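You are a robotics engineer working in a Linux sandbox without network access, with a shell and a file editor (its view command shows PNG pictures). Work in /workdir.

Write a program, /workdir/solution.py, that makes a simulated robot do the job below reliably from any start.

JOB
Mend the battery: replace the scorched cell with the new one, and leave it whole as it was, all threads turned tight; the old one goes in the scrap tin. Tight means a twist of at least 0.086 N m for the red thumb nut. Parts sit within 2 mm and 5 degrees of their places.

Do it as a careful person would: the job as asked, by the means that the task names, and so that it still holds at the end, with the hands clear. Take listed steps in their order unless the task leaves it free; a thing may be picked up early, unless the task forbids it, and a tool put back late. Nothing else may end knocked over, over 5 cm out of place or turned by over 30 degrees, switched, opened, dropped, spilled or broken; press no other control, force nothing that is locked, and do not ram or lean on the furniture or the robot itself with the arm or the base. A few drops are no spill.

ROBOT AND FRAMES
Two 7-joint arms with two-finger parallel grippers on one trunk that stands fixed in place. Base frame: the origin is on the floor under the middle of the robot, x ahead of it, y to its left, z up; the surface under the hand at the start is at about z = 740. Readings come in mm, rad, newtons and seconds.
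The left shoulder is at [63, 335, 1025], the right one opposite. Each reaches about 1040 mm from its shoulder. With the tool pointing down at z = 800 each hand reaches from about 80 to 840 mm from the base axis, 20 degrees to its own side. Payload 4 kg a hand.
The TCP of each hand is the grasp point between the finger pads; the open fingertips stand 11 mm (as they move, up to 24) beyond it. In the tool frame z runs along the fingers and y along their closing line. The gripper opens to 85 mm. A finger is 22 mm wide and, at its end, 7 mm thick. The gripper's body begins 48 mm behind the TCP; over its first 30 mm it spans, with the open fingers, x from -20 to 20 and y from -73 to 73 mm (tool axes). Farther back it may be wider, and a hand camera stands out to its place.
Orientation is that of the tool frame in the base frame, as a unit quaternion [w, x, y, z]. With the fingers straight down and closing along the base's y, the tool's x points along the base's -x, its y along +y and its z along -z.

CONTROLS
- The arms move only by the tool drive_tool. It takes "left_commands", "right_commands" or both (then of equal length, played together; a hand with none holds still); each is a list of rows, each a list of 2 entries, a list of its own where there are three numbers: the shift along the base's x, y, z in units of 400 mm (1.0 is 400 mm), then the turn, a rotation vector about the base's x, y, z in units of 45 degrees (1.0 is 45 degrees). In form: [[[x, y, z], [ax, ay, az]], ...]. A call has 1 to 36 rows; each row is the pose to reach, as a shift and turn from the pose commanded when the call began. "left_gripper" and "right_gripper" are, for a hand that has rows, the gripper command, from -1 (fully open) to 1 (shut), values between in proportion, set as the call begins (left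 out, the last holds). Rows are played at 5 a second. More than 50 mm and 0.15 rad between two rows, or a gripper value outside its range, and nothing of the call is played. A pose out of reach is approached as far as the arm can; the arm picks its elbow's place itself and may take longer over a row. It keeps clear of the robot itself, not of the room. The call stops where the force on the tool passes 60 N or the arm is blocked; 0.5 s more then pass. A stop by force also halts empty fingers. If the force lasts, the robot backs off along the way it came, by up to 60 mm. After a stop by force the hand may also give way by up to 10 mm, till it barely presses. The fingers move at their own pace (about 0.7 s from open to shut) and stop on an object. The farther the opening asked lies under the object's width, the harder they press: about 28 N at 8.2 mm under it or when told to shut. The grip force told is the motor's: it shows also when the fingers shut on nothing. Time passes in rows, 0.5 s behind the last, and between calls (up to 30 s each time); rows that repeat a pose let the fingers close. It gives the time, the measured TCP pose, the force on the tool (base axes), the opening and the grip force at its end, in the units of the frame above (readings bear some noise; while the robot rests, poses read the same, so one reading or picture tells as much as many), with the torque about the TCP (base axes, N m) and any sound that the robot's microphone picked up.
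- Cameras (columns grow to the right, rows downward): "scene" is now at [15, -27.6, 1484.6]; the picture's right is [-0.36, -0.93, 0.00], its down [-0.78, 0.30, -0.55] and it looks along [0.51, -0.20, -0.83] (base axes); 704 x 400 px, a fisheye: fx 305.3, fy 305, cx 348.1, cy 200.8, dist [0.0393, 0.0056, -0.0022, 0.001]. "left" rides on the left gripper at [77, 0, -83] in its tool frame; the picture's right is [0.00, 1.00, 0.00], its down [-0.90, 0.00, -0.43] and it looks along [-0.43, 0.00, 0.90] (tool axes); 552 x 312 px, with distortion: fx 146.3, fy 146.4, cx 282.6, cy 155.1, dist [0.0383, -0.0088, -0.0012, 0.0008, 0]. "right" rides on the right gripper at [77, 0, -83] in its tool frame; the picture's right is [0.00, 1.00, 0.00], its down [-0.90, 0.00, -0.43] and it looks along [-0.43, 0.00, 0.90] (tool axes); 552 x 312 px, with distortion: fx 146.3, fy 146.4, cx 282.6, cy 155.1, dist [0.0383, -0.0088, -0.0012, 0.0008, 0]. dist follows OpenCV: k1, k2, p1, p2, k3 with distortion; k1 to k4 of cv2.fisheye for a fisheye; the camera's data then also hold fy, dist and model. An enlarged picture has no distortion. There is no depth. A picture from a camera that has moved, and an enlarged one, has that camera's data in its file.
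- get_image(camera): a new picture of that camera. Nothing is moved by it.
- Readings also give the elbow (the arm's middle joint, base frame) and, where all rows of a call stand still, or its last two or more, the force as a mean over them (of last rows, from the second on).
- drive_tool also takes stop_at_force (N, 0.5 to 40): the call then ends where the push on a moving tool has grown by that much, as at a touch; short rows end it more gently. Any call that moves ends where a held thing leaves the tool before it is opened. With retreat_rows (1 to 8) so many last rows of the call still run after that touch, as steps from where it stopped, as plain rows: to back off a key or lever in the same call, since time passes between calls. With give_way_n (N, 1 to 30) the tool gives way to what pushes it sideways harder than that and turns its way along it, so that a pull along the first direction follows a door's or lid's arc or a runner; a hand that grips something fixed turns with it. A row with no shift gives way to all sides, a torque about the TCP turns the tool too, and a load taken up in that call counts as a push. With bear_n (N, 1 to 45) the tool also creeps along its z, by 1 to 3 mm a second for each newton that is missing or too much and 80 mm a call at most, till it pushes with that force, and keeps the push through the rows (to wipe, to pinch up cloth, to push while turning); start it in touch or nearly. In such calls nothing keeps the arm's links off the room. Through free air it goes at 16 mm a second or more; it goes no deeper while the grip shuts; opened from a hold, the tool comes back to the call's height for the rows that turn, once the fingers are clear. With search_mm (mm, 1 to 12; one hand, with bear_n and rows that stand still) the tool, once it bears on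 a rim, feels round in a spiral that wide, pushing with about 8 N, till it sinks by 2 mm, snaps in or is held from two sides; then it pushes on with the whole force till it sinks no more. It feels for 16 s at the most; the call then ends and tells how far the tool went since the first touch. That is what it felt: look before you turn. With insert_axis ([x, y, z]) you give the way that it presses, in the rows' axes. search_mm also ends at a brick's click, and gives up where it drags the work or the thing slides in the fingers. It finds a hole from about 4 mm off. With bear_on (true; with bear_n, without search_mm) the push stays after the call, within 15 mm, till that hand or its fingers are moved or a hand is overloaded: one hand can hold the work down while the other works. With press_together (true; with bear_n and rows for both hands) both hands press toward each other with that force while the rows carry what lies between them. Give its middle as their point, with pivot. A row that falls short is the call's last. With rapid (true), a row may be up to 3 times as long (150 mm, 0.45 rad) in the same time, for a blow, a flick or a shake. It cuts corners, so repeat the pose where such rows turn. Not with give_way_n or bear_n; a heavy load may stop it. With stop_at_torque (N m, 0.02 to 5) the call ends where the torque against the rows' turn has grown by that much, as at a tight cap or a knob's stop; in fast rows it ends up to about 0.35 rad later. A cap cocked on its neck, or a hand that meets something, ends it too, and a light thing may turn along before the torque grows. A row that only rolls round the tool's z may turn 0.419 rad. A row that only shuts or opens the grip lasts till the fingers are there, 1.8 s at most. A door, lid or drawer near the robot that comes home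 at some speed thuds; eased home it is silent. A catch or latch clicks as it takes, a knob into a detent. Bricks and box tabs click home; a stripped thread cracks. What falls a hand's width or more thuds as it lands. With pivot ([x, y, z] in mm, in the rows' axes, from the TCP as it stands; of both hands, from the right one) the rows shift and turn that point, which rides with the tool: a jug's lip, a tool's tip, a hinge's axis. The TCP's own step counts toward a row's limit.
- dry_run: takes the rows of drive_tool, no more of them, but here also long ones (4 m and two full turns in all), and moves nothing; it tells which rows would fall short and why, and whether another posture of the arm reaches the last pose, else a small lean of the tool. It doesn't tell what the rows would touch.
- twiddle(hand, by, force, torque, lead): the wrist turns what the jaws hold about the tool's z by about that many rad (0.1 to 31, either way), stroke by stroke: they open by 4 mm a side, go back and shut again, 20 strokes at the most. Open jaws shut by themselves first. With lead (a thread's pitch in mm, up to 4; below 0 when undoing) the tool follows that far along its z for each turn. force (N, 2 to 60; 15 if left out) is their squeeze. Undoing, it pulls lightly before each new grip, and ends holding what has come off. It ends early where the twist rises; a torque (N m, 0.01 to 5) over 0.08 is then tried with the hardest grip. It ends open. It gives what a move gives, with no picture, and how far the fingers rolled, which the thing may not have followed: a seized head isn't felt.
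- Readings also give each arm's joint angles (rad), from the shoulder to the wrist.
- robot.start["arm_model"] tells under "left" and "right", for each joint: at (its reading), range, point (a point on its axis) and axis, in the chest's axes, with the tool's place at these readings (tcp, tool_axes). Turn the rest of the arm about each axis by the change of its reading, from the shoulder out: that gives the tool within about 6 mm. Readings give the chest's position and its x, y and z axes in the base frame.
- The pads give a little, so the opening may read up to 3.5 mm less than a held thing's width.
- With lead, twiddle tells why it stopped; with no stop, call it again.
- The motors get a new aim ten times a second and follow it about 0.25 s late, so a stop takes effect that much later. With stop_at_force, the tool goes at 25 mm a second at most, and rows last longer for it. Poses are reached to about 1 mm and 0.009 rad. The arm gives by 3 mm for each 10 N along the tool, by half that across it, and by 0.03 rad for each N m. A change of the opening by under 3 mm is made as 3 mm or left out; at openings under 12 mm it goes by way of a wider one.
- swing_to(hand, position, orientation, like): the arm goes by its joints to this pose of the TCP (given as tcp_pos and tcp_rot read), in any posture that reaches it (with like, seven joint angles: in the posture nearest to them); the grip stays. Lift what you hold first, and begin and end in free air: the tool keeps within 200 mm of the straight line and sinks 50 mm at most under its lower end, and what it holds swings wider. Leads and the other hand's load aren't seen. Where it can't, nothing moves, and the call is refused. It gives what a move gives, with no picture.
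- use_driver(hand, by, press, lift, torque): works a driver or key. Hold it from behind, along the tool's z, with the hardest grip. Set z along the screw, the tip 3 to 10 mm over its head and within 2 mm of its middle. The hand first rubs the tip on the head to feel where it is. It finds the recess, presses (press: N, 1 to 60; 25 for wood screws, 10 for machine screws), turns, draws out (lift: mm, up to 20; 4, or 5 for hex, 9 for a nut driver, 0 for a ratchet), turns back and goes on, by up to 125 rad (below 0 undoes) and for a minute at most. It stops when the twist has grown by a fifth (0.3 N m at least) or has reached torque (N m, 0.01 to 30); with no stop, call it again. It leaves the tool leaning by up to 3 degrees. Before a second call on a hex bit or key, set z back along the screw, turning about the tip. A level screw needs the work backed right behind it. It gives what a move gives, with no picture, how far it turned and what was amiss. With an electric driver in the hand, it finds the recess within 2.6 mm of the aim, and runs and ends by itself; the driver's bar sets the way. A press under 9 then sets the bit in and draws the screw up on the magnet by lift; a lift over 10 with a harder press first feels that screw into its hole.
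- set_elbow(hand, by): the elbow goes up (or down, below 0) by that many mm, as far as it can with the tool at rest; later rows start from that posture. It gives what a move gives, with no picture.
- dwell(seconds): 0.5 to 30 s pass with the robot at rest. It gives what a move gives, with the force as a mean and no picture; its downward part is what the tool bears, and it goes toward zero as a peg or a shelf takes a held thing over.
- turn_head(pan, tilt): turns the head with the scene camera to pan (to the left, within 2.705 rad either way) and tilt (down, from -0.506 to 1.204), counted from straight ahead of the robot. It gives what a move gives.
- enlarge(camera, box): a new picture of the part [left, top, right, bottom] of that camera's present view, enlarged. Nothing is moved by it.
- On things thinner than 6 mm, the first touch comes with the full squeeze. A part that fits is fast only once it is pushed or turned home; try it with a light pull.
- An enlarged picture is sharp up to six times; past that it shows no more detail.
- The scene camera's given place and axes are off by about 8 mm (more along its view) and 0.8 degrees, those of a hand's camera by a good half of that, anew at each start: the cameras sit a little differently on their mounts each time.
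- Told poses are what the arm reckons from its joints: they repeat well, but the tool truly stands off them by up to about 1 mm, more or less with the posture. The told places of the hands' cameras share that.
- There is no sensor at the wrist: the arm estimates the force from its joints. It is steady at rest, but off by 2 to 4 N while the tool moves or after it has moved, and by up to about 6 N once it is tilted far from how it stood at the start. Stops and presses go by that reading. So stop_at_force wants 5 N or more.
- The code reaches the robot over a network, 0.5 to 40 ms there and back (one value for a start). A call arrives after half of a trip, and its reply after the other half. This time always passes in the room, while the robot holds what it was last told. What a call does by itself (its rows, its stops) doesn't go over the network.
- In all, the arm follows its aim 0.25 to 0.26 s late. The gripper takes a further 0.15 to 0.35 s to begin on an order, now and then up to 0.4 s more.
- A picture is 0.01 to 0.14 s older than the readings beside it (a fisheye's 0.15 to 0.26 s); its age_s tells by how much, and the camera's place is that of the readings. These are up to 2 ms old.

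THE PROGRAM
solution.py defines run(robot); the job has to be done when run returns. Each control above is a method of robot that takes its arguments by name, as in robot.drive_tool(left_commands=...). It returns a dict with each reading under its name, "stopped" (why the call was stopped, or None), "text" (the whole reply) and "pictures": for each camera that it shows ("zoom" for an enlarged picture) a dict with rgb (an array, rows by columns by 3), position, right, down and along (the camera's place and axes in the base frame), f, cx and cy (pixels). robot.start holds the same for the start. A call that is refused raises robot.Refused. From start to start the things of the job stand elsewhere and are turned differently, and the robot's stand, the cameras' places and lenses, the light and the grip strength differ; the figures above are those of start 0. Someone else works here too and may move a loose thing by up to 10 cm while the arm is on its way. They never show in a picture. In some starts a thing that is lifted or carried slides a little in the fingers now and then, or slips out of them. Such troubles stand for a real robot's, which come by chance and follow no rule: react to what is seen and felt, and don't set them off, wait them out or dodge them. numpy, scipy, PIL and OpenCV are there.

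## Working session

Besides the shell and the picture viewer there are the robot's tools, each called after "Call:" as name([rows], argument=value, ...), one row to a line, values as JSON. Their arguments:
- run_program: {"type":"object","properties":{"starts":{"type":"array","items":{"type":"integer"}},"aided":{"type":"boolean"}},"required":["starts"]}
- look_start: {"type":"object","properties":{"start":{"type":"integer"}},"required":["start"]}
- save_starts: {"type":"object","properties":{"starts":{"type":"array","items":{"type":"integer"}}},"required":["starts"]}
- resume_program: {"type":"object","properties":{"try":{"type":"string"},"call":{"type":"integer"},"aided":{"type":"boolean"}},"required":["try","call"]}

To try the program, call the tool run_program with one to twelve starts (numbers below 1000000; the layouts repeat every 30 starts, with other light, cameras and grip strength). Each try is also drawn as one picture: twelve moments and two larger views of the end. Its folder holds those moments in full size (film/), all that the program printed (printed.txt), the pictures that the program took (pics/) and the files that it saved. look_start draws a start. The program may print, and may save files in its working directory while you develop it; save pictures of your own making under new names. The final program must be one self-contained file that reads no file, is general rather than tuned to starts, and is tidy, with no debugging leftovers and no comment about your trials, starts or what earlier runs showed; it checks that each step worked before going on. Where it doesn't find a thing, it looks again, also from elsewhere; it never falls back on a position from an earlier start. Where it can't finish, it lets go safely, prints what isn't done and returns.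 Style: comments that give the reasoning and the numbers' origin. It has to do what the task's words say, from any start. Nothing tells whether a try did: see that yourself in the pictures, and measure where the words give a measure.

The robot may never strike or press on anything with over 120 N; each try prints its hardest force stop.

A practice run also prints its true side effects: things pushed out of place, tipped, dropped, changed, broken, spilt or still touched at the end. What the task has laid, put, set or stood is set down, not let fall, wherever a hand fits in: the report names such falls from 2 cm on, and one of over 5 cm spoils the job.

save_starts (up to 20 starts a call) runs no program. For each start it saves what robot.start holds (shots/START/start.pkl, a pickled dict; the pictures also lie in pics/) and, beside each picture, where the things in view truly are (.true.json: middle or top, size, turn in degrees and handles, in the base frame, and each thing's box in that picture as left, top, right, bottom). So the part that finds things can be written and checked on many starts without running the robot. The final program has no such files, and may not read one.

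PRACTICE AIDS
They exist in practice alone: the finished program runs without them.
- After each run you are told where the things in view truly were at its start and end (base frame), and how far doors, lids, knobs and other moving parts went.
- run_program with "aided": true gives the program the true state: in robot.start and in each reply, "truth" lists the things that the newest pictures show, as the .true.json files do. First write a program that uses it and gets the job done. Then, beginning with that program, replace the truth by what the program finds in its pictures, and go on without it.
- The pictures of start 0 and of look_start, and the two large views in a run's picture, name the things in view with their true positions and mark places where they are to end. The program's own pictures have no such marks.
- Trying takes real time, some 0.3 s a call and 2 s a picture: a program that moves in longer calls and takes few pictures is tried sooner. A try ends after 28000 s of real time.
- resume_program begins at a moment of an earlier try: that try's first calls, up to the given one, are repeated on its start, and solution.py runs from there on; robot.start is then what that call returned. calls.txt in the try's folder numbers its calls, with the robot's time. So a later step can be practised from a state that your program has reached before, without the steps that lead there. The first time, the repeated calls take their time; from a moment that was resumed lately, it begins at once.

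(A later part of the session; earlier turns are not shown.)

Call:
run_program(starts=[25,28,2,4,5,6,7,8,11,18], aided=true)

```text
start 25: the program ran to its end; ended at 791 s after 494 calls; force stops 0; side effects: none; picture: runs/029_start25/film.png
truly, at the start (base frame, mm): battery case middle [400.0, -446.0, 772.0], turned -64.0 degrees; battery case lid middle [400.0, -446.0, 797.0], turned -64.0 degrees; cell middle [567.0, -313.0, 759.0], turned 6.0 degrees; red thumb nut middle [373.0, -390.0, 793.0], turned -64.0 degrees; red thumb nut middle [427.0, -502.0, 793.0], turned -64.0 degrees; scrap tin top [527.0, -503.0, 754.0], turned -89.0 degrees; label middle [475.0, -140.0, 816.0], turned -90.0 degrees; mailer right outer wall middle [375.0, -20.0, 741.0], turned to -0.0 degrees (shut 90.0, open 0.0); mailer right wall top middle [375.0, -55.0, 741.0], turned to 0.0 degrees (shut 90.0, open 0.0); mailer right inner wall middle [375.0, -89.0, 741.0], turned to 0.0 degrees (shut 90.0, open 0.0); mailer right back ear middle [462.0, -10.0, 741.0], turned to 0.0 degrees (shut 90.0, open 0.0); mailer right front ear middle [288.0, -10.0, 741.0], turned to -0.0 degrees (shut 90.0, open 0.0); scrap tin middle [527.0, -503.0, 761.0], turned -89.0 degrees; mailer middle [375.0, 100.0, 741.0], turned -90.0 degrees; mailer back wall middle [463.0, 100.0, 741.0], turned to -0.0 degrees (shut 90.0, open 0.0); mailer front wall middle [287.0, 100.0, 741.0], turned to 0.0 degrees (shut 90.0, open 0.0)
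truly, at the end (base frame, mm): battery case middle [399.0, -439.0, 772.0], turned -65.0 degrees; white clamp bar middle [400.0, -440.0, 779.0], turned -65.0 degrees; battery case lid middle [268.0, -396.0, 763.0], turned -55.0 degrees; cell middle [384.0, -406.0, 765.0], turned -65.0 degrees; cell middle [399.0, -439.0, 765.0], turned -64.0 degrees; cell middle [414.0, -472.0, 765.0], turned -65.0 degrees; red thumb nut middle [476.0, -408.0, 756.0], turned 66.0 degrees; red thumb nut middle [346.0, -524.0, 756.0], turned 177.0 degrees; scorched cell middle [519.0, -503.0, 763.0], turned -177.0 degrees; scrap tin top [517.0, -504.0, 754.0], turned -86.0 degrees; green kit board middle [425.0, -405.0, 748.0], turned -89.0 degrees; scrap tin middle [517.0, -504.0, 761.0], turned -86.0 degrees; mailer middle [375.0, 100.0, 741.0], turned -90.0 degrees; mailer front wall middle [287.0, 100.0, 741.0], turned to 0.0 degrees (shut 90.0, open 0.0); mailer back wall middle [463.0, 100.0, 741.0], turned to -0.0 degrees (shut 90.0, open 0.0); label middle [475.0, -140.0, 816.0], turned -90.0 degrees
truly, parts that move: mailer right outer wall turns from 90 (shut) to 0 (open) degrees: -0 at the start, -0 to -0 on the way, -0 at the end; mailer right wall top turns from 90 (shut) to 0 (open) degrees: 0 at the start, 0 to 0 on the way, 0 at the end; mailer right inner wall turns from 90 (shut) to 0 (open) degrees: 0 at the start, 0 to 0 on the way, 0 at the end; mailer right back ear turns from 90 (shut) to 0 (open) degrees: 0 at the start, 0 to 0 on the way, 0 at the end; mailer right front ear turns from 90 (shut) to 0 (open) degrees: -0 at the start, -0 to -0 on the way, -0 at the end; mailer back wall turns from 90 (shut) to 0 (open) degrees: -0 at the start, -0 to -0 on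 the way, -0 at the end; mailer front wall turns from 90 (shut) to 0 (open) degrees: 0 at the start, 0 to 0 on the way, 0 at the end; mailer left outer wall turns from 90 (shut) to 0 (open) degrees: -0 at the start, -0 to -0 on the way, -0 at the end
plan 3 [('right nut', 1, 'lift', 38), ('lid', 2, 'carry', 0.5), ('left nut', 2, 'carry', 0.9)]
take off the right nut: it slipped out of the fingers (forced)
put on the lid: it slipped out of the fingers (forced)
put on the lid: something is in the fingers' way
put on the lid: something is in the fingers' way
put on the lid: something is in the fingers' way
put on the lid: something is in the fingers' way
Not done: put on the lid; screw on the left nut; screw on the right nut; take the hands clear

start 28: the program ran to its end; ended at 530 s after 333 calls; force stops 0; side effects: none; picture: runs/029_start28/film.png
truly, at the start (base frame, mm): battery case middle [425.0, -537.0, 772.0], turned -98.0 degrees; battery case lid middle [425.0, -537.0, 797.0], turned -98.0 degrees; cell middle [376.0, -397.0, 759.0], turned -51.0 degrees; red thumb nut middle [433.0, -475.0, 793.0], turned -98.0 degrees; red thumb nut middle [416.0, -598.0, 793.0], turned -98.0 degrees; scrap tin top [537.0, -481.0, 754.0], turned 100.0 degrees; mailer middle [375.0, 0.0, 741.0], turned -90.0 degrees; mailer right outer wall middle [375.0, -120.0, 741.0], turned to -0.0 degrees (shut 90.0, open 0.0); mailer front wall middle [287.0, 0.0, 741.0], turned to 0.0 degrees (shut 90.0, open 0.0); label middle [475.0, -240.0, 816.0], turned -90.0 degrees; mailer back wall middle [463.0, 0.0, 741.0], turned to -0.0 degrees (shut 90.0, open 0.0); mailer right front ear middle [288.0, -110.0, 741.0], turned to -0.0 degrees (shut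 90.0, open 0.0); mailer right wall top middle [375.0, -155.0, 741.0], turned to 0.0 degrees (shut 90.0, open 0.0); mailer right back ear middle [462.0, -110.0, 741.0], turned to 0.0 degrees (shut 90.0, open 0.0); mailer right inner wall middle [375.0, -189.0, 741.0], turned to 0.0 degrees (shut 90.0, open 0.0); mailer left outer wall middle [375.0, 120.0, 741.0], turned to -0.0 degrees (shut 90.0, open 0.0)
truly, at the end (base frame, mm): battery case middle [422.0, -546.0, 772.0], turned -96.0 degrees; white clamp bar middle [423.0, -547.0, 779.0], turned -96.0 degrees; battery case lid middle [489.0, -564.0, 793.0], turned -84.0 degrees; cell middle [426.0, -511.0, 765.0], turned -96.0 degrees; cell middle [375.0, -395.0, 759.0], turned -51.0 degrees; cell middle [419.0, -582.0, 765.0], turned -96.0 degrees; red thumb nut middle [345.0, -503.0, 756.0], turned 39.0 degrees; red thumb nut middle [336.0, -555.0, 756.0], turned 37.0 degrees; scorched cell middle [422.0, -546.0, 765.0], turned -96.0 degrees; scrap tin top [537.0, -481.0, 754.0], turned 100.0 degrees; green kit board middle [435.0, -514.0, 748.0], turned -84.0 degrees; scrap tin middle [537.0, -481.0, 761.0], turned 100.0 degrees; mailer left outer wall middle [375.0, 120.0, 741.0], turned to -0.0 degrees (shut 90.0, open 0.0); mailer left wall top middle [375.0, 155.0, 741.0], turned to 0.0 degrees (shut 90.0, open 0.0); mailer left back ear middle [462.0, 110.0, 741.0], turned to 0.0 degrees (shut 90.0, open 0.0); mailer left front ear middle [288.0, 110.0, 741.0], turned to -0.0 degrees (shut 90.0, open 0.0)
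truly, parts that move: mailer right outer wall turns from 90 (shut) to 0 (open) degrees: -0 at the start, -0 to -0 on the way, -0 at the end; mailer front wall turns from 90 (shut) to 0 (open) degrees: 0 at the start, 0 to 0 on the way, 0 at the end; mailer back wall turns from 90 (shut) to 0 (open) degrees: -0 at the start, -0 to -0 on the way, -0 at the end; mailer right front ear turns from 90 (shut) to 0 (open) degrees: -0 at the start, -0 to -0 on the way, -0 at the end; mailer right wall top turns from 90 (shut) to 0 (open) degrees: 0 at the start, 0 to 0 on the way, 0 at the end; mailer right back ear turns from 90 (shut) to 0 (open) degrees: 0 at the start, 0 to 0 on the way, 0 at the end; mailer right inner wall turns from 90 (shut) to 0 (open) degrees: 0 at the start, 0 to 0 on the way, 0 at the end; mailer left outer wall turns from 90 (shut) to 0 (open) degrees: -0 at the start, -0 to -0 on the way, -0 at the end
plan 1 [('left nut', 1, 'carry', 0.6), ('lid', 1, 'carry', 0.15), ('scorched cell', 1, 'carry', 0.3)]
take off the left nut: it slipped out of the fingers (forced)
take off the lid: it slipped out of the fingers (forced)
take off the lid: something is in the fingers' way
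take off the lid: something is in the fingers' way
take off the lid: something is in the fingers' way
take off the lid: something is in the fingers' way
Not done: take off the lid; take off the clamp bar; put the scorched cell in the tin; fit the new cell; put on the clamp bar; put on the lid; screw on the left nut; screw on the right nut; take the hands clear

start 2: the program ran to its end; ended at 767 s after 479 calls; force stops 0; side effects: none; picture: runs/029_start2/film.png
truly, at the start (base frame, mm): battery case middle [418.0, -406.0, 772.0], turned -102.0 degrees; battery case lid middle [418.0, -406.0, 797.0], turned -102.0 degrees; cell middle [573.0, -406.0, 759.0], turned -19.0 degrees; red thumb nut middle [431.0, -345.0, 793.0], turned -102.0 degrees; red thumb nut middle [405.0, -466.0, 793.0], turned -102.0 degrees; scrap tin top [411.0, -618.0, 754.0], turned -74.0 degrees; scrap tin middle [411.0, -618.0, 761.0], turned -74.0 degrees; green kit board middle [439.0, -479.0, 748.0], turned -91.0 degrees; label middle [475.0, -190.0, 816.0], turned -90.0 degrees; mailer right lid wing middle [550.0, -50.0, 741.0], turned to 0.0 degrees (shut 90.0, open 0.0); label feeder middle [536.0, -190.0, 777.0], turned -90.0 degrees; mailer right back ear middle [462.0, -60.0, 741.0], turned to 0.0 degrees (shut 90.0, open 0.0); mailer lid middle [549.0, 50.0, 741.0], turned to -0.0 degrees (shut 90.0, open 0.0); mailer back wall middle [463.0, 50.0, 741.0], turned to -0.0 degrees (shut 90.0, open 0.0); mailer tuck flap middle [632.0, 50.0, 741.0], turned to -0.0 degrees (shut 90.0, open 0.0); mailer leaflet middle [786.0, 50.0, 873.0], turned -90.0 degrees
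truly, at the end (base frame, mm): battery case middle [416.0, -405.0, 772.0], turned -100.0 degrees; white clamp bar middle [417.0, -404.0, 779.0], turned -100.0 degrees; battery case lid middle [337.0, -432.0, 783.0], turned -100.0 degrees; cell middle [423.0, -369.0, 765.0], turned -100.0 degrees; cell middle [416.0, -405.0, 765.0], turned -101.0 degrees; cell middle [410.0, -440.0, 765.0], turned -100.0 degrees; red thumb nut middle [396.0, -510.0, 756.0], turned 84.0 degrees; red thumb nut middle [345.0, -498.0, 756.0], turned 75.0 degrees; scorched cell middle [410.0, -619.0, 763.0], turned 16.0 degrees; scrap tin top [412.0, -618.0, 754.0], turned -74.0 degrees; green kit board middle [439.0, -479.0, 748.0], turned -91.0 degrees; scrap tin middle [412.0, -618.0, 761.0], turned -74.0 degrees; mailer middle [375.0, 50.0, 741.0], turned -90.0 degrees; mailer left outer wall middle [375.0, 170.0, 741.0], turned to -0.0 degrees (shut 90.0, open 0.0); mailer front wall middle [287.0, 50.0, 741.0], turned to 0.0 degrees (shut 90.0, open 0.0); mailer back wall middle [463.0, 50.0, 741.0], turned to -0.0 degrees (shut 90.0, open 0.0)
truly, parts that move: mailer right lid wing turns from 90 (shut) to 0 (open) degrees: 0 at the start, 0 to 0 on the way, 0 at the end; mailer right back ear turns from 90 (shut) to 0 (open) degrees: 0 at the start, 0 to 0 on the way, 0 at the end; mailer lid turns from 90 (shut) to 0 (open) degrees: -0 at the start, -0 to -0 on the way, -0 at the end; mailer back wall turns from 90 (shut) to 0 (open) degrees: -0 at the start, -0 to -0 on the way, -0 at the end; mailer tuck flap turns from 90 (shut) to 0 (open) degrees: -0 at the start, -0 to -0 on the way, -0 at the end; mailer left outer wall turns from 90 (shut) to 0 (open) degrees: -0 at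 the start, -0 to -0 on the way, -0 at the end; mailer front wall turns from 90 (shut) to 0 (open) degrees: 0 at the start, 0 to 0 on the way, 0 at the end; mailer left front ear turns from 90 (shut) to 0 (open) degrees: -0 at the start, -0 to -0 on the way, -0 at the end
plan 3 [('right nut', 1, 'lift', 38), ('lid', 2, 'carry', 0.5), ('left nut', 2, 'carry', 0.9)]
put on the lid: it slipped out of the fingers (forced)
put on the lid: it slipped out of the fingers
put on the lid: something is in the fingers' way
put on the lid: something is in the fingers' way
put on the lid: something is in the fingers' way
Not done: put on the lid; screw on the left nut; screw on the right nut; take the hands clear

start 4: the program ran to its end; ended at 1135 s after 872 calls; force stops 0; side effects: none; picture: runs/029_start4/film.png
truly, at the start (base frame, mm): battery case middle [403.0, -557.0, 772.0], turned -94.0 degrees; battery case lid middle [403.0, -557.0, 797.0], turned -94.0 degrees; cell middle [403.0, -423.0, 759.0], turned -161.0 degrees; red thumb nut middle [408.0, -496.0, 793.0], turned -94.0 degrees; red thumb nut middle [399.0, -619.0, 793.0], turned -94.0 degrees; scrap tin top [559.0, -525.0, 754.0], turned -156.0 degrees; mailer right front ear middle [338.0, -60.0, 741.0], turned to -0.0 degrees (shut 90.0, open 0.0); mailer right outer wall middle [425.0, -70.0, 741.0], turned to -0.0 degrees (shut 90.0, open 0.0); label middle [525.0, -190.0, 816.0], turned -90.0 degrees; mailer right wall top middle [425.0, -105.0, 741.0], turned to 0.0 degrees (shut 90.0, open 0.0); mailer front wall middle [337.0, 50.0, 741.0], turned to 0.0 degrees (shut 90.0, open 0.0); mailer middle [425.0, 50.0, 741.0], turned -90.0 degrees; mailer right inner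 wall middle [425.0, -139.0, 741.0], turned to 0.0 degrees (shut 90.0, open 0.0); mailer right back ear middle [512.0, -60.0, 741.0], turned to 0.0 degrees (shut 90.0, open 0.0); green kit board middle [438.0, -475.0, 748.0], turned -92.0 degrees; microcontroller middle [425.0, -212.0, 748.0], turned -4.0 degrees
truly, at the end (base frame, mm): battery case middle [402.0, -570.0, 772.0], turned -93.0 degrees; white clamp bar middle [471.0, -465.0, 754.0], turned -79.0 degrees; battery case lid middle [325.0, -392.0, 764.0], turned -94.0 degrees; cell middle [405.0, -534.0, 765.0], turned -94.0 degrees; cell middle [399.0, -521.0, 778.0], turned 94.0 degrees; cell middle [400.0, -606.0, 765.0], turned -93.0 degrees; red thumb nut middle [487.0, -579.0, 756.0], turned 49.0 degrees; red thumb nut middle [527.0, -609.0, 756.0], turned -3.0 degrees; scorched cell middle [560.0, -526.0, 763.0], turned -67.0 degrees; scrap tin top [559.0, -525.0, 754.0], turned -156.0 degrees; green kit board middle [438.0, -475.0, 748.0], turned -92.0 degrees; scrap tin middle [559.0, -525.0, 761.0], turned -156.0 degrees; mailer front wall middle [337.0, 50.0, 741.0], turned to 0.0 degrees (shut 90.0, open 0.0); mailer left front ear middle [338.0, 160.0, 741.0], turned to -0.0 degrees (shut 90.0, open 0.0); mailer middle [425.0, 50.0, 741.0], turned -90.0 degrees; mailer left outer wall middle [425.0, 170.0, 741.0], turned to -0.0 degrees (shut 90.0, open 0.0)
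truly, parts that move: mailer right front ear turns from 90 (shut) to 0 (open) degrees: -0 at the start, -0 to -0 on the way, -0 at the end; mailer right outer wall turns from 90 (shut) to 0 (open) degrees: -0 at the start, -0 to -0 on the way, -0 at the end; mailer right wall top turns from 90 (shut) to 0 (open) degrees: 0 at the start, 0 to 0 on the way, 0 at the end; mailer front wall turns from 90 (shut) to 0 (open) degrees: 0 at the start, 0 to 0 on the way, 0 at the end; mailer right inner wall turns from 90 (shut) to 0 (open) degrees: 0 at the start, 0 to 0 on the way, 0 at the end; mailer right back ear turns from 90 (shut) to 0 (open) degrees: 0 at the start, 0 to 0 on the way, 0 at the end; mailer left front ear turns from 90 (shut) to 0 (open) degrees: -0 at the start, -0 to -0 on the way, -0 at the end; mailer left outer wall turns from 90 (shut) to 0 (open) degrees: -0 at the start, -0 to -0 on the way, -0 at the end
plan 2 [('clamp bar', 1, 'carry', 0.15), ('new cell', 1, 'carry', 0.7), ('left nut', 2, 'lift', 20)]
take off the lid: it slipped out of the fingers
take off the clamp bar: it slipped out of the fingers (forced)
fit the new cell: it slipped out of the fingers (forced)
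fit the new cell: the new cell was not found
fit the new cell: the new cell was not found
fit the new cell: the new cell was not found
fit the new cell: the new cell was not found
Not done: fit the new cell; put on the clamp bar; put on the lid; screw on the left nut; screw on the right nut; take the hands clear

start 5: the program ran to its end; ended at 877 s after 635 calls; force stops 0; side effects: none; picture: runs/029_start5/film.png
truly, at the start (base frame, mm): battery case middle [368.0, -444.0, 772.0], turned -78.0 degrees; battery case lid middle [368.0, -444.0, 797.0], turned -78.0 degrees; cell middle [556.0, -339.0, 759.0], turned -88.0 degrees; red thumb nut middle [356.0, -384.0, 793.0], turned -78.0 degrees; red thumb nut middle [381.0, -505.0, 793.0], turned -78.0 degrees; scrap tin top [424.0, -608.0, 754.0], turned -83.0 degrees; scrap tin middle [424.0, -608.0, 761.0], turned -83.0 degrees; green kit board middle [423.0, -471.0, 748.0], turned -94.0 degrees; label middle [475.0, -190.0, 816.0], turned -90.0 degrees; mailer middle [375.0, 50.0, 741.0], turned -90.0 degrees; mailer right outer wall middle [375.0, -70.0, 741.0], turned to -0.0 degrees (shut 90.0, open 0.0); mailer back wall middle [463.0, 50.0, 741.0], turned to -0.0 degrees (shut 90.0, open 0.0); mailer front wall middle [287.0, 50.0, 741.0], turned to 0.0 degrees (shut 90.0, open 0.0); mailer right wall top middle [375.0, -105.0, 741.0], turned to 0.0 degrees (shut 90.0, open 0.0); mailer right back ear middle [462.0, -60.0, 741.0], turned to 0.0 degrees (shut 90.0, open 0.0); mailer right front ear middle [288.0, -60.0, 741.0], turned to -0.0 degrees (shut 90.0, open 0.0)
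truly, at the end (base frame, mm): battery case middle [364.0, -436.0, 772.0], turned -78.0 degrees; white clamp bar middle [466.0, -482.0, 754.0], turned -93.0 degrees; battery case lid middle [553.0, -487.0, 764.0], turned -93.0 degrees; cell middle [357.0, -401.0, 765.0], turned -78.0 degrees; cell middle [556.0, -339.0, 759.0], turned -88.0 degrees; cell middle [372.0, -472.0, 765.0], turned -78.0 degrees; red thumb nut middle [434.0, -350.0, 756.0], turned 146.0 degrees; red thumb nut middle [449.0, -391.0, 756.0], turned 124.0 degrees; scorched cell middle [382.0, -483.0, 778.0], turned 16.0 degrees; scrap tin top [424.0, -608.0, 754.0], turned -83.0 degrees; green kit board middle [423.0, -471.0, 748.0], turned -94.0 degrees; scrap tin middle [424.0, -608.0, 761.0], turned -83.0 degrees; mailer middle [375.0, 50.0, 741.0], turned -90.0 degrees; mailer left outer wall middle [375.0, 170.0, 741.0], turned to -0.0 degrees (shut 90.0, open 0.0); mailer front wall middle [287.0, 50.0, 741.0], turned to 0.0 degrees (shut 90.0, open 0.0); mailer back wall middle [463.0, 50.0, 741.0], turned to -0.0 degrees (shut 90.0, open 0.0)
truly, parts that move: mailer right outer wall turns from 90 (shut) to 0 (open) degrees: -0 at the start, -0 to -0 on the way, -0 at the end; mailer back wall turns from 90 (shut) to 0 (open) degrees: -0 at the start, -0 to -0 on the way, -0 at the end; mailer front wall turns from 90 (shut) to 0 (open) degrees: 0 at the start, 0 to 0 on the way, 0 at the end; mailer right wall top turns from 90 (shut) to 0 (open) degrees: 0 at the start, 0 to 0 on the way, 0 at the end; mailer right back ear turns from 90 (shut) to 0 (open) degrees: 0 at the start, 0 to 0 on the way, 0 at the end; mailer right front ear turns from 90 (shut) to 0 (open) degrees: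 -0 at the start, -0 to -0 on the way, -0 at the end; mailer left outer wall turns from 90 (shut) to 0 (open) degrees: -0 at the start, -0 to -0 on the way, -0 at the end; mailer left wall top turns from 90 (shut) to 0 (open) degrees: 0 at the start, 0 to 0 on the way, 0 at the end
plan 1 [('left nut', 1, 'carry', 0.6), ('lid', 1, 'carry', 0.15), ('scorched cell', 1, 'carry', 0.3)]
take off the left nut: it slipped out of the fingers (forced)
take off the left nut: the left nut is no longer where it was seen
take off the lid: it slipped out of the fingers (forced)
put the scorched cell in the tin: it slipped out of the fingers (forced)
put the scorched cell in the tin: the scorched cell was not found
put the scorched cell in the tin: the scorched cell was not found
put the scorched cell in the tin: the scorched cell was not found
put the scorched cell in the tin: the scorched cell was not found
Not done: put the scorched cell in the tin; fit the new cell; put on the clamp bar; put on the lid; screw on the left nut; screw on the right nut; take the hands clear

start 6: the program ran to its end; ended at 1238 s after 638 calls; force stops 0; side effects: none; picture: runs/029_start6/film.png
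truly, at the start (base frame, mm): battery case middle [472.0, -565.0, 772.0], turned -82.0 degrees; battery case lid middle [472.0, -565.0, 797.0], turned -82.0 degrees; cell middle [518.0, -413.0, 759.0], turned -176.0 degrees; red thumb nut middle [464.0, -504.0, 793.0], turned -82.0 degrees; red thumb nut middle [480.0, -626.0, 793.0], turned -82.0 degrees; scrap tin top [623.0, -599.0, 754.0], turned 91.0 degrees; mailer front wall middle [387.0, 0.0, 741.0], turned to 0.0 degrees (shut 90.0, open 0.0); mailer middle [475.0, 0.0, 741.0], turned -90.0 degrees; mailer right front ear middle [388.0, -110.0, 741.0], turned to -0.0 degrees (shut 90.0, open 0.0); mailer left front ear middle [388.0, 110.0, 741.0], turned to -0.0 degrees (shut 90.0, open 0.0); mailer right outer wall middle [475.0, -120.0, 741.0], turned to -0.0 degrees (shut 90.0, open 0.0); mailer left outer wall middle [475.0, 120.0, 741.0], turned to -0.0 degrees (shut 90.0, open 0.0); mailer right wall top middle [475.0, -155.0, 741.0], turned to 0.0 degrees (shut 90.0, open 0.0); mailer left wall top middle [475.0, 155.0, 741.0], turned to 0.0 degrees (shut 90.0, open 0.0); mailer back wall middle [563.0, 0.0, 741.0], turned to -0.0 degrees (shut 90.0, open 0.0); mailer right inner wall middle [475.0, -189.0, 741.0], turned to 0.0 degrees (shut 90.0, open 0.0)
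truly, at the end (base frame, mm): battery case middle [485.0, -560.0, 772.0], turned -80.0 degrees; battery case lid middle [486.0, -560.0, 797.0], turned -80.0 degrees; cell middle [485.0, -560.0, 765.0], turned -80.0 degrees; red thumb nut middle [475.0, -498.0, 793.0], turned -179.0 degrees; red thumb nut middle [496.0, -621.0, 793.0], turned 143.0 degrees; scorched cell middle [624.0, -598.0, 763.0], turned 180.0 degrees; scrap tin top [623.0, -599.0, 754.0], turned 91.0 degrees; green kit board middle [525.0, -527.0, 748.0], turned -99.0 degrees; scrap tin middle [623.0, -599.0, 761.0], turned 91.0 degrees; mailer left front ear middle [388.0, 110.0, 741.0], turned to -0.0 degrees (shut 90.0, open 0.0); mailer front wall middle [387.0, 0.0, 741.0], turned to 0.0 degrees (shut 90.0, open 0.0); mailer left outer wall middle [475.0, 120.0, 741.0], turned to -0.0 degrees (shut 90.0, open 0.0); mailer left wall top middle [475.0, 155.0, 741.0], turned to 0.0 degrees (shut 90.0, open 0.0); mailer left inner wall middle [475.0, 189.0, 741.0], turned to 0.0 degrees (shut 90.0, open 0.0); mailer middle [475.0, 0.0, 741.0], turned -90.0 degrees; label middle [575.0, -240.0, 816.0], turned -90.0 degrees
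truly, parts that move: mailer front wall turns from 90 (shut) to 0 (open) degrees: 0 at the start, 0 to 0 on the way, 0 at the end; mailer right front ear turns from 90 (shut) to 0 (open) degrees: -0 at the start, -0 to -0 on the way, -0 at the end; mailer left front ear turns from 90 (shut) to 0 (open) degrees: -0 at the start, -0 to -0 on the way, -0 at the end; mailer right outer wall turns from 90 (shut) to 0 (open) degrees: -0 at the start, -0 to -0 on the way, -0 at the end; mailer left outer wall turns from 90 (shut) to 0 (open) degrees: -0 at the start, -0 to -0 on the way, -0 at the end; mailer right wall top turns from 90 (shut) to 0 (open) degrees: 0 at the start, 0 to 0 on the way, 0 at the end; mailer left wall top turns from 90 (shut) to 0 (open) degrees: 0 at the start, 0 to 0 on the way, 0 at the end; mailer back wall turns from 90 (shut) to 0 (open) degrees: -0 at the start, -0 to -0 on the way, -0 at the end
plan 0 [('left nut', 1, 'lift', 16), ('right nut', 1, 'carry', 0.15), ('clamp bar', 2, 'carry', 0.9)]
take off the left nut: the case has moved
take off the right nut: the case has moved
take off the lid: it slipped out of the fingers
put on the clamp bar: it slipped out of the fingers (forced)
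The battery is mended.

start 7: the program ran to its end; ended at 1249 s after 640 calls; force stops 0; side effects: none; picture: runs/029_start7/film.png
truly, at the start (base frame, mm): battery case middle [370.0, -423.0, 772.0], turned -76.0 degrees; battery case lid middle [370.0, -423.0, 797.0], turned -76.0 degrees; cell middle [491.0, -317.0, 759.0], turned -84.0 degrees; red thumb nut middle [355.0, -363.0, 793.0], turned -76.0 degrees; red thumb nut middle [385.0, -483.0, 793.0], turned -76.0 degrees; scrap tin top [492.0, -441.0, 754.0], turned -90.0 degrees; scrap tin middle [492.0, -441.0, 761.0], turned -90.0 degrees; green kit board middle [406.0, -416.0, 748.0], turned -84.0 degrees; label middle [475.0, -140.0, 816.0], turned -90.0 degrees; mailer right outer wall middle [375.0, -20.0, 741.0], turned to -0.0 degrees (shut 90.0, open 0.0); mailer right wall top middle [375.0, -55.0, 741.0], turned to 0.0 degrees (shut 90.0, open 0.0); mailer right inner wall middle [375.0, -89.0, 741.0], turned to 0.0 degrees (shut 90.0, open 0.0); mailer right back ear middle [462.0, -10.0, 741.0], turned to 0.0 degrees (shut 90.0, open 0.0); mailer right front ear middle [288.0, -10.0, 741.0], turned to -0.0 degrees (shut 90.0, open 0.0); mailer middle [375.0, 100.0, 741.0], turned -90.0 degrees; microcontroller middle [375.0, -162.0, 748.0], turned -4.0 degrees
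truly, at the end (base frame, mm): battery case middle [358.0, -415.0, 772.0], turned -79.0 degrees; battery case lid middle [358.0, -416.0, 797.0], turned -78.0 degrees; cell middle [358.0, -415.0, 765.0], turned -78.0 degrees; red thumb nut middle [346.0, -355.0, 793.0], turned -128.0 degrees; red thumb nut middle [370.0, -476.0, 793.0], turned 105.0 degrees; scorched cell middle [486.0, -441.0, 763.0], turned -179.0 degrees; scrap tin top [486.0, -441.0, 754.0], turned -89.0 degrees; green kit board middle [406.0, -416.0, 748.0], turned -84.0 degrees; scrap tin middle [486.0, -441.0, 761.0], turned -89.0 degrees; mailer middle [375.0, 100.0, 741.0], turned -90.0 degrees; mailer front wall middle [287.0, 100.0, 741.0], turned to 0.0 degrees (shut 90.0, open 0.0); mailer back wall middle [463.0, 100.0, 741.0], turned to -0.0 degrees (shut 90.0, open 0.0); mailer right outer wall middle [375.0, -20.0, 741.0], turned to -0.0 degrees (shut 90.0, open 0.0); mailer left outer wall middle [375.0, 220.0, 741.0], turned to -0.0 degrees (shut 90.0, open 0.0); mailer right back ear middle [462.0, -10.0, 741.0], turned to 0.0 degrees (shut 90.0, open 0.0); mailer right front ear middle [288.0, -10.0, 741.0], turned to -0.0 degrees (shut 90.0, open 0.0)
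truly, parts that move: mailer right outer wall turns from 90 (shut) to 0 (open) degrees: -0 at the start, -0 to -0 on the way, -0 at the end; mailer right wall top turns from 90 (shut) to 0 (open) degrees: 0 at the start, 0 to 0 on the way, 0 at the end; mailer right inner wall turns from 90 (shut) to 0 (open) degrees: 0 at the start, 0 to 0 on the way, 0 at the end; mailer right back ear turns from 90 (shut) to 0 (open) degrees: 0 at the start, 0 to 0 on the way, 0 at the end; mailer right front ear turns from 90 (shut) to 0 (open) degrees: -0 at the start, -0 to -0 on the way, -0 at the end; mailer front wall turns from 90 (shut) to 0 (open) degrees: 0 at the start, 0 to 0 on the way, 0 at the end; mailer back wall turns from 90 (shut) to 0 (open) degrees: -0 at the start, -0 to -0 on the way, -0 at the end; mailer left outer wall turns from 90 (shut) to 0 (open) degrees: -0 at the start, -0 to -0 on the way, -0 at the end
plan 0 [('left nut', 1, 'lift', 16), ('right nut', 1, 'carry', 0.15), ('clamp bar', 2, 'carry', 0.9)]
take off the left nut: it slipped out of the fingers (forced)
take off the right nut: it slipped out of the fingers (forced)
take off the right nut: something is in the fingers' way
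put on the clamp bar: it slipped out of the fingers (forced)
The battery is mended.

start 8: the program ran to its end; ended at 1274 s after 661 calls; force stops 0; side effects: none; picture: runs/029_start8/film.png
truly, at the start (base frame, mm): battery case middle [469.0, -516.0, 772.0], turned -81.0 degrees; battery case lid middle [469.0, -516.0, 797.0], turned -81.0 degrees; cell middle [670.0, -337.0, 759.0], turned 74.0 degrees; red thumb nut middle [459.0, -455.0, 793.0], turned -81.0 degrees; red thumb nut middle [478.0, -577.0, 793.0], turned -81.0 degrees; scrap tin top [642.0, -503.0, 754.0], turned -128.0 degrees; green kit board middle [521.0, -494.0, 748.0], turned -91.0 degrees; mailer back wall middle [563.0, 0.0, 741.0], turned to -0.0 degrees (shut 90.0, open 0.0); mailer middle [475.0, 0.0, 741.0], turned -90.0 degrees; mailer right back ear middle [562.0, -110.0, 741.0], turned to 0.0 degrees (shut 90.0, open 0.0); label middle [575.0, -240.0, 816.0], turned -90.0 degrees; mailer lid middle [649.0, 0.0, 741.0], turned to -0.0 degrees (shut 90.0, open 0.0); mailer left back ear middle [562.0, 110.0, 741.0], turned to 0.0 degrees (shut 90.0, open 0.0); mailer right outer wall middle [475.0, -120.0, 741.0], turned to -0.0 degrees (shut 90.0, open 0.0); mailer right lid wing middle [650.0, -100.0, 741.0], turned to 0.0 degrees (shut 90.0, open 0.0); scrap tin middle [642.0, -503.0, 761.0], turned -128.0 degrees
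truly, at the end (base frame, mm): battery case middle [459.0, -501.0, 772.0], turned -82.0 degrees; battery case lid middle [459.0, -501.0, 797.0], turned -81.0 degrees; cell middle [459.0, -501.0, 765.0], turned -81.0 degrees; red thumb nut middle [450.0, -439.0, 793.0], turned -172.0 degrees; red thumb nut middle [468.0, -562.0, 793.0], turned 85.0 degrees; scorched cell middle [654.0, -514.0, 763.0], turned -39.0 degrees; scrap tin top [642.0, -503.0, 754.0], turned -128.0 degrees; green kit board middle [521.0, -494.0, 748.0], turned -91.0 degrees; scrap tin middle [642.0, -503.0, 761.0], turned -128.0 degrees; mailer left front ear middle [388.0, 110.0, 741.0], turned to -0.0 degrees (shut 90.0, open 0.0); label middle [575.0, -240.0, 816.0], turned -90.0 degrees; mailer front wall middle [387.0, 0.0, 741.0], turned to 0.0 degrees (shut 90.0, open 0.0); mailer left outer wall middle [475.0, 120.0, 741.0], turned to -0.0 degrees (shut 90.0, open 0.0); mailer left wall top middle [475.0, 155.0, 741.0], turned to 0.0 degrees (shut 90.0, open 0.0); mailer left inner wall middle [475.0, 189.0, 741.0], turned to 0.0 degrees (shut 90.0, open 0.0); mailer middle [475.0, 0.0, 741.0], turned -90.0 degrees
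truly, parts that move: mailer back wall turns from 90 (shut) to 0 (open) degrees: -0 at the start, -0 to -0 on the way, -0 at the end; mailer right back ear turns from 90 (shut) to 0 (open) degrees: 0 at the start, 0 to 0 on the way, 0 at the end; mailer lid turns from 90 (shut) to 0 (open) degrees: -0 at the start, -0 to -0 on the way, -0 at the end; mailer left back ear turns from 90 (shut) to 0 (open) degrees: 0 at the start, 0 to 0 on the way, 0 at the end; mailer right outer wall turns from 90 (shut) to 0 (open) degrees: -0 at the start, -0 to -0 on the way, -0 at the end; mailer right lid wing turns from 90 (shut) to 0 (open) degrees: 0 at the start, 0 to 0 on the way, 0 at the end; mailer left front ear turns from 90 (shut) to 0 (open) degrees: -0 at the start, -0 to -0 on the way, -0 at the end; mailer front wall turns from 90 (shut) to 0 (open) degrees: 0 at the start, 0 to 0 on the way, 0 at the end
plan 0 [('left nut', 1, 'lift', 16), ('right nut', 1, 'carry', 0.15), ('clamp bar', 2, 'carry', 0.9)]
take off the left nut: it slipped out of the fingers (forced)
take off the right nut: it slipped out of the fingers (forced)
take off the right nut: the fingers did not close on the right nut
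put on the clamp bar: it slipped out of the fingers (forced)
The battery is mended.

start 11: the program ran to its end; ended at 919 s after 705 calls; force stops 0; side effects: none; picture: runs/029_start11/film.png
truly, at the start (base frame, mm): battery case middle [435.0, -574.0, 772.0], turned -79.0 degrees; battery case lid middle [435.0, -574.0, 797.0], turned -79.0 degrees; cell middle [462.0, -439.0, 759.0], turned 126.0 degrees; red thumb nut middle [423.0, -513.0, 793.0], turned -79.0 degrees; red thumb nut middle [446.0, -635.0, 793.0], turned -79.0 degrees; scrap tin top [561.0, -603.0, 754.0], turned -174.0 degrees; scrap tin middle [561.0, -603.0, 761.0], turned -174.0 degrees; green kit board middle [472.0, -519.0, 748.0], turned -95.0 degrees; label middle [525.0, -240.0, 816.0], turned -90.0 degrees; battery leaflet middle [775.0, -443.0, 873.0], turned -93.0 degrees; mailer right outer wall middle [425.0, -120.0, 741.0], turned to -0.0 degrees (shut 90.0, open 0.0); mailer right back ear middle [512.0, -110.0, 741.0], turned to 0.0 degrees (shut 90.0, open 0.0); mailer middle [425.0, 0.0, 741.0], turned -90.0 degrees; mailer back wall middle [513.0, 0.0, 741.0], turned to -0.0 degrees (shut 90.0, open 0.0); mailer right wall top middle [425.0, -155.0, 741.0], turned to 0.0 degrees (shut 90.0, open 0.0); mailer right front ear middle [338.0, -110.0, 741.0], turned to -0.0 degrees (shut 90.0, open 0.0)
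truly, at the end (base frame, mm): battery case middle [445.0, -579.0, 772.0], turned -76.0 degrees; white clamp bar middle [517.0, -498.0, 754.0], turned -91.0 degrees; battery case lid middle [371.0, -420.0, 764.0], turned -90.0 degrees; cell middle [436.0, -544.0, 765.0], turned -75.0 degrees; cell middle [430.0, -563.0, 778.0], turned -168.0 degrees; cell middle [454.0, -614.0, 765.0], turned -76.0 degrees; red thumb nut middle [353.0, -610.0, 756.0], turned 18.0 degrees; red thumb nut middle [359.0, -562.0, 756.0], turned 9.0 degrees; scorched cell middle [563.0, -610.0, 763.0], turned -85.0 degrees; scrap tin top [561.0, -603.0, 754.0], turned -174.0 degrees; green kit board middle [472.0, -519.0, 748.0], turned -95.0 degrees; scrap tin middle [561.0, -603.0, 761.0], turned -174.0 degrees; mailer left front ear middle [338.0, 110.0, 741.0], turned to -0.0 degrees (shut 90.0, open 0.0); mailer left outer wall middle [425.0, 120.0, 741.0], turned to -0.0 degrees (shut 90.0, open 0.0); mailer left wall top middle [425.0, 155.0, 741.0], turned to 0.0 degrees (shut 90.0, open 0.0); mailer left inner wall middle [425.0, 189.0, 741.0], turned to 0.0 degrees (shut 90.0, open 0.0)
truly, parts that move: mailer right outer wall turns from 90 (shut) to 0 (open) degrees: -0 at the start, -0 to -0 on the way, -0 at the end; mailer right back ear turns from 90 (shut) to 0 (open) degrees: 0 at the start, 0 to 0 on the way, 0 at the end; mailer back wall turns from 90 (shut) to 0 (open) degrees: -0 at the start, -0 to -0 on the way, -0 at the end; mailer right wall top turns from 90 (shut) to 0 (open) degrees: 0 at the start, 0 to 0 on the way, 0 at the end; mailer right front ear turns from 90 (shut) to 0 (open) degrees: -0 at the start, -0 to -0 on the way, -0 at the end; mailer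 left front ear turns from 90 (shut) to 0 (open) degrees: -0 at the start, -0 to -0 on the way, -0 at the end; mailer left outer wall turns from 90 (shut) to 0 (open) degrees: -0 at the start, -0 to -0 on the way, -0 at the end; mailer left wall top turns from 90 (shut) to 0 (open) degrees: 0 at the start, 0 to 0 on the way, 0 at the end
plan 2 [('clamp bar', 1, 'carry', 0.15), ('new cell', 1, 'carry', 0.7), ('left nut', 2, 'lift', 20)]
take off the clamp bar: it slipped out of the fingers (forced)
fit the new cell: it slipped out of the fingers (forced)
fit the new cell: the new cell is no longer where it was seen
fit the new cell: the new cell was not found
fit the new cell: the new cell was not found
fit the new cell: the new cell is no longer where it was seen
Not done: fit the new cell; put on the clamp bar; put on the lid; screw on the left nut; screw on the right nut; take the hands clear

start 18: the program ran to its end; ended at 314 s after 227 calls; force stops 0; side effects: none; picture: runs/029_start18/film.png
truly, at the start (base frame, mm): battery case middle [454.0, -508.0, 772.0], turned -79.0 degrees; battery case lid middle [454.0, -508.0, 797.0], turned -79.0 degrees; cell middle [654.0, -397.0, 754.0], turned 141.0 degrees; red thumb nut middle [443.0, -447.0, 793.0], turned -79.0 degrees; red thumb nut middle [466.0, -569.0, 793.0], turned -79.0 degrees; scrap tin top [574.0, -586.0, 754.0], turned -93.0 degrees; label middle [525.0, -190.0, 816.0], turned -90.0 degrees; green kit board middle [479.0, -482.0, 748.0], turned -93.0 degrees; mailer right back ear middle [512.0, -60.0, 741.0], turned to 0.0 degrees (shut 90.0, open 0.0); mailer right lid wing middle [600.0, -50.0, 741.0], turned to 0.0 degrees (shut 90.0, open 0.0); label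 feeder middle [586.0, -190.0, 777.0], turned -90.0 degrees; mailer back wall middle [513.0, 50.0, 741.0], turned to -0.0 degrees (shut 90.0, open 0.0); mailer lid middle [599.0, 50.0, 741.0], turned to -0.0 degrees (shut 90.0, open 0.0); mailer right outer wall middle [425.0, -70.0, 741.0], turned to -0.0 degrees (shut 90.0, open 0.0); mailer right wall top middle [425.0, -105.0, 741.0], turned to 0.0 degrees (shut 90.0, open 0.0); mailer middle [425.0, 50.0, 741.0], turned -90.0 degrees
truly, at the end (base frame, mm): battery case middle [457.0, -510.0, 772.0], turned -82.0 degrees; battery case lid middle [457.0, -510.0, 797.0], turned -82.0 degrees; cell middle [654.0, -397.0, 754.0], turned 142.0 degrees; red thumb nut middle [513.0, -477.0, 756.0], turned 121.0 degrees; red thumb nut middle [466.0, -571.0, 793.0], turned -82.0 degrees; scrap tin top [575.0, -586.0, 754.0], turned -93.0 degrees; green kit board middle [479.0, -482.0, 748.0], turned -93.0 degrees; scrap tin middle [575.0, -586.0, 761.0], turned -93.0 degrees; mailer front wall middle [337.0, 50.0, 741.0], turned to 0.0 degrees (shut 90.0, open 0.0); mailer left front ear middle [338.0, 160.0, 741.0], turned to -0.0 degrees (shut 90.0, open 0.0); mailer middle [425.0, 50.0, 741.0], turned -90.0 degrees; mailer left outer wall middle [425.0, 170.0, 741.0], turned to -0.0 degrees (shut 90.0, open 0.0); mailer left wall top middle [425.0, 205.0, 741.0], turned to 0.0 degrees (shut 90.0, open 0.0); mailer back wall middle [513.0, 50.0, 741.0], turned to -0.0 degrees (shut 90.0, open 0.0); mailer left inner wall middle [425.0, 239.0, 741.0], turned to 0.0 degrees (shut 90.0, open 0.0); mailer left back ear middle [512.0, 160.0, 741.0], turned to 0.0 degrees (shut 90.0, open 0.0)
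truly, parts that move: mailer right back ear turns from 90 (shut) to 0 (open) degrees: 0 at the start, 0 to 0 on the way, 0 at the end; mailer right lid wing turns from 90 (shut) to 0 (open) degrees: 0 at the start, 0 to 0 on the way, 0 at the end; mailer back wall turns from 90 (shut) to 0 (open) degrees: -0 at the start, -0 to -0 on the way, -0 at the end; mailer lid turns from 90 (shut) to 0 (open) degrees: -0 at the start, -0 to -0 on the way, -0 at the end; mailer right outer wall turns from 90 (shut) to 0 (open) degrees: -0 at the start, -0 to -0 on the way, -0 at the end; mailer right wall top turns from 90 (shut) to 0 (open) degrees: 0 at the start, 0 to 0 on the way, 0 at the end; mailer front wall turns from 90 (shut) to 0 (open) degrees: 0 at the start, 0 to 0 on the way, 0 at the end; mailer left front ear turns from 90 (shut) to 0 (open) degrees: -0 at the start, -0 to -0 on the way, -0 at the end
plan 1 [('left nut', 1, 'carry', 0.6), ('lid', 1, 'carry', 0.15), ('scorched cell', 1, 'carry', 0.3)]
take off the left nut: it slipped out of the fingers (forced)
take off the left nut: something is in the fingers' way
take off the left nut: something is in the fingers' way
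take off the left nut: something is in the fingers' way
take off the left nut: the left nut is no longer where it was seen
Not done: take off the left nut; take off the right nut; take off the lid; take off the clamp bar; put the scorched cell in the tin; fit the new cell; put on the clamp bar; put on the lid; screw on the left nut; screw on the right nut; take the hands clear
```

```bash
cd /workdir; ls; wc -l src/*.py; ls runs | tail -15; cat dev/build.py; cat dev/tr.sh
```

```text
dev
pics
runs
shots
solution.py
src
start0
v
  130 src/a_head.py
  230 src/b_see.py
  149 src/c_map.py
  148 src/d_arm.py
  298 src/e_job.py
  425 src/f_steps.py
 1380 total
027_start29
028_start24
028_start25
028_start28
028_start29
029_start11
029_start18
029_start2
029_start25
029_start28
029_start4
029_start5
029_start6
029_start7
029_start8
import sys, glob, pickle
# build.py [clean | dev [until] | resume RUN STEP [count]]
src=''.join(open(f).read().rstrip('\n')+'\n\n' for f in sorted(glob.glob('/workdir/src/*.py'))).rstrip('\n')+'\n'
mode=sys.argv[1]
if mode!='clean':
    res,until=None,99
    if mode=='dev' and len(sys.argv)>2: until=int(sys.argv[2])
    if mode=='resume':
        res=pickle.load(open(f'/workdir/runs/{sys.argv[2]}/state{sys.argv[3]}.pkl','rb')); print('call',res['call'])
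        if len(sys.argv)>4: until=int(sys.argv[4])
    src+=f'\nRESUME={res!r}\nUNTIL={until}\n'+open('/workdir/dev/wrap.py').read()
open('/workdir/solution.py','w').write(src); compile(src,'s','exec')
#!/bin/bash
# tr.sh run n-th-trouble before after   (T=regex keeps those truth entries)
f=/tmp/log_$1.txt
python3 - "$1" "$T" > $f <<'P'
import sys,re
last=None
for l in open(f'/workdir/runs/{sys.argv[1]}/log.txt'):
    l=l.rstrip()
    if l.startswith('     T '):
        if not sys.argv[2]: continue
        e='; '.join(x for x in l[7:].split('; ') if re.match(sys.argv[2],x))
        if e and e!=last: print('     T',e)
        last=e; continue
    l=re.sub(r'stopped in row \d+ \(\w+ hand\): ','',l); l=re.sub(r'; the commanded pose[^\[]*','',l); l=re.sub(r'\["left joints allow.*','',l); l=l.replace(' drive ',' ')
    print(re.sub(r' +',' ',l))
P
if [[ "$2" =~ ^[0-9]+$ ]]; then l=$(grep -n '!!!!' $f | sed -n "${2}p" | cut -d: -f1); else l=$(grep -n -- "$2" $f | sed -n "${N:-1}p" | cut -d: -f1); fi
sed -n "$((l>${3:-12}?l-${3:-12}:1)),$((l+${4:-0}))p" $f | cut -c1-${W:-150}
```

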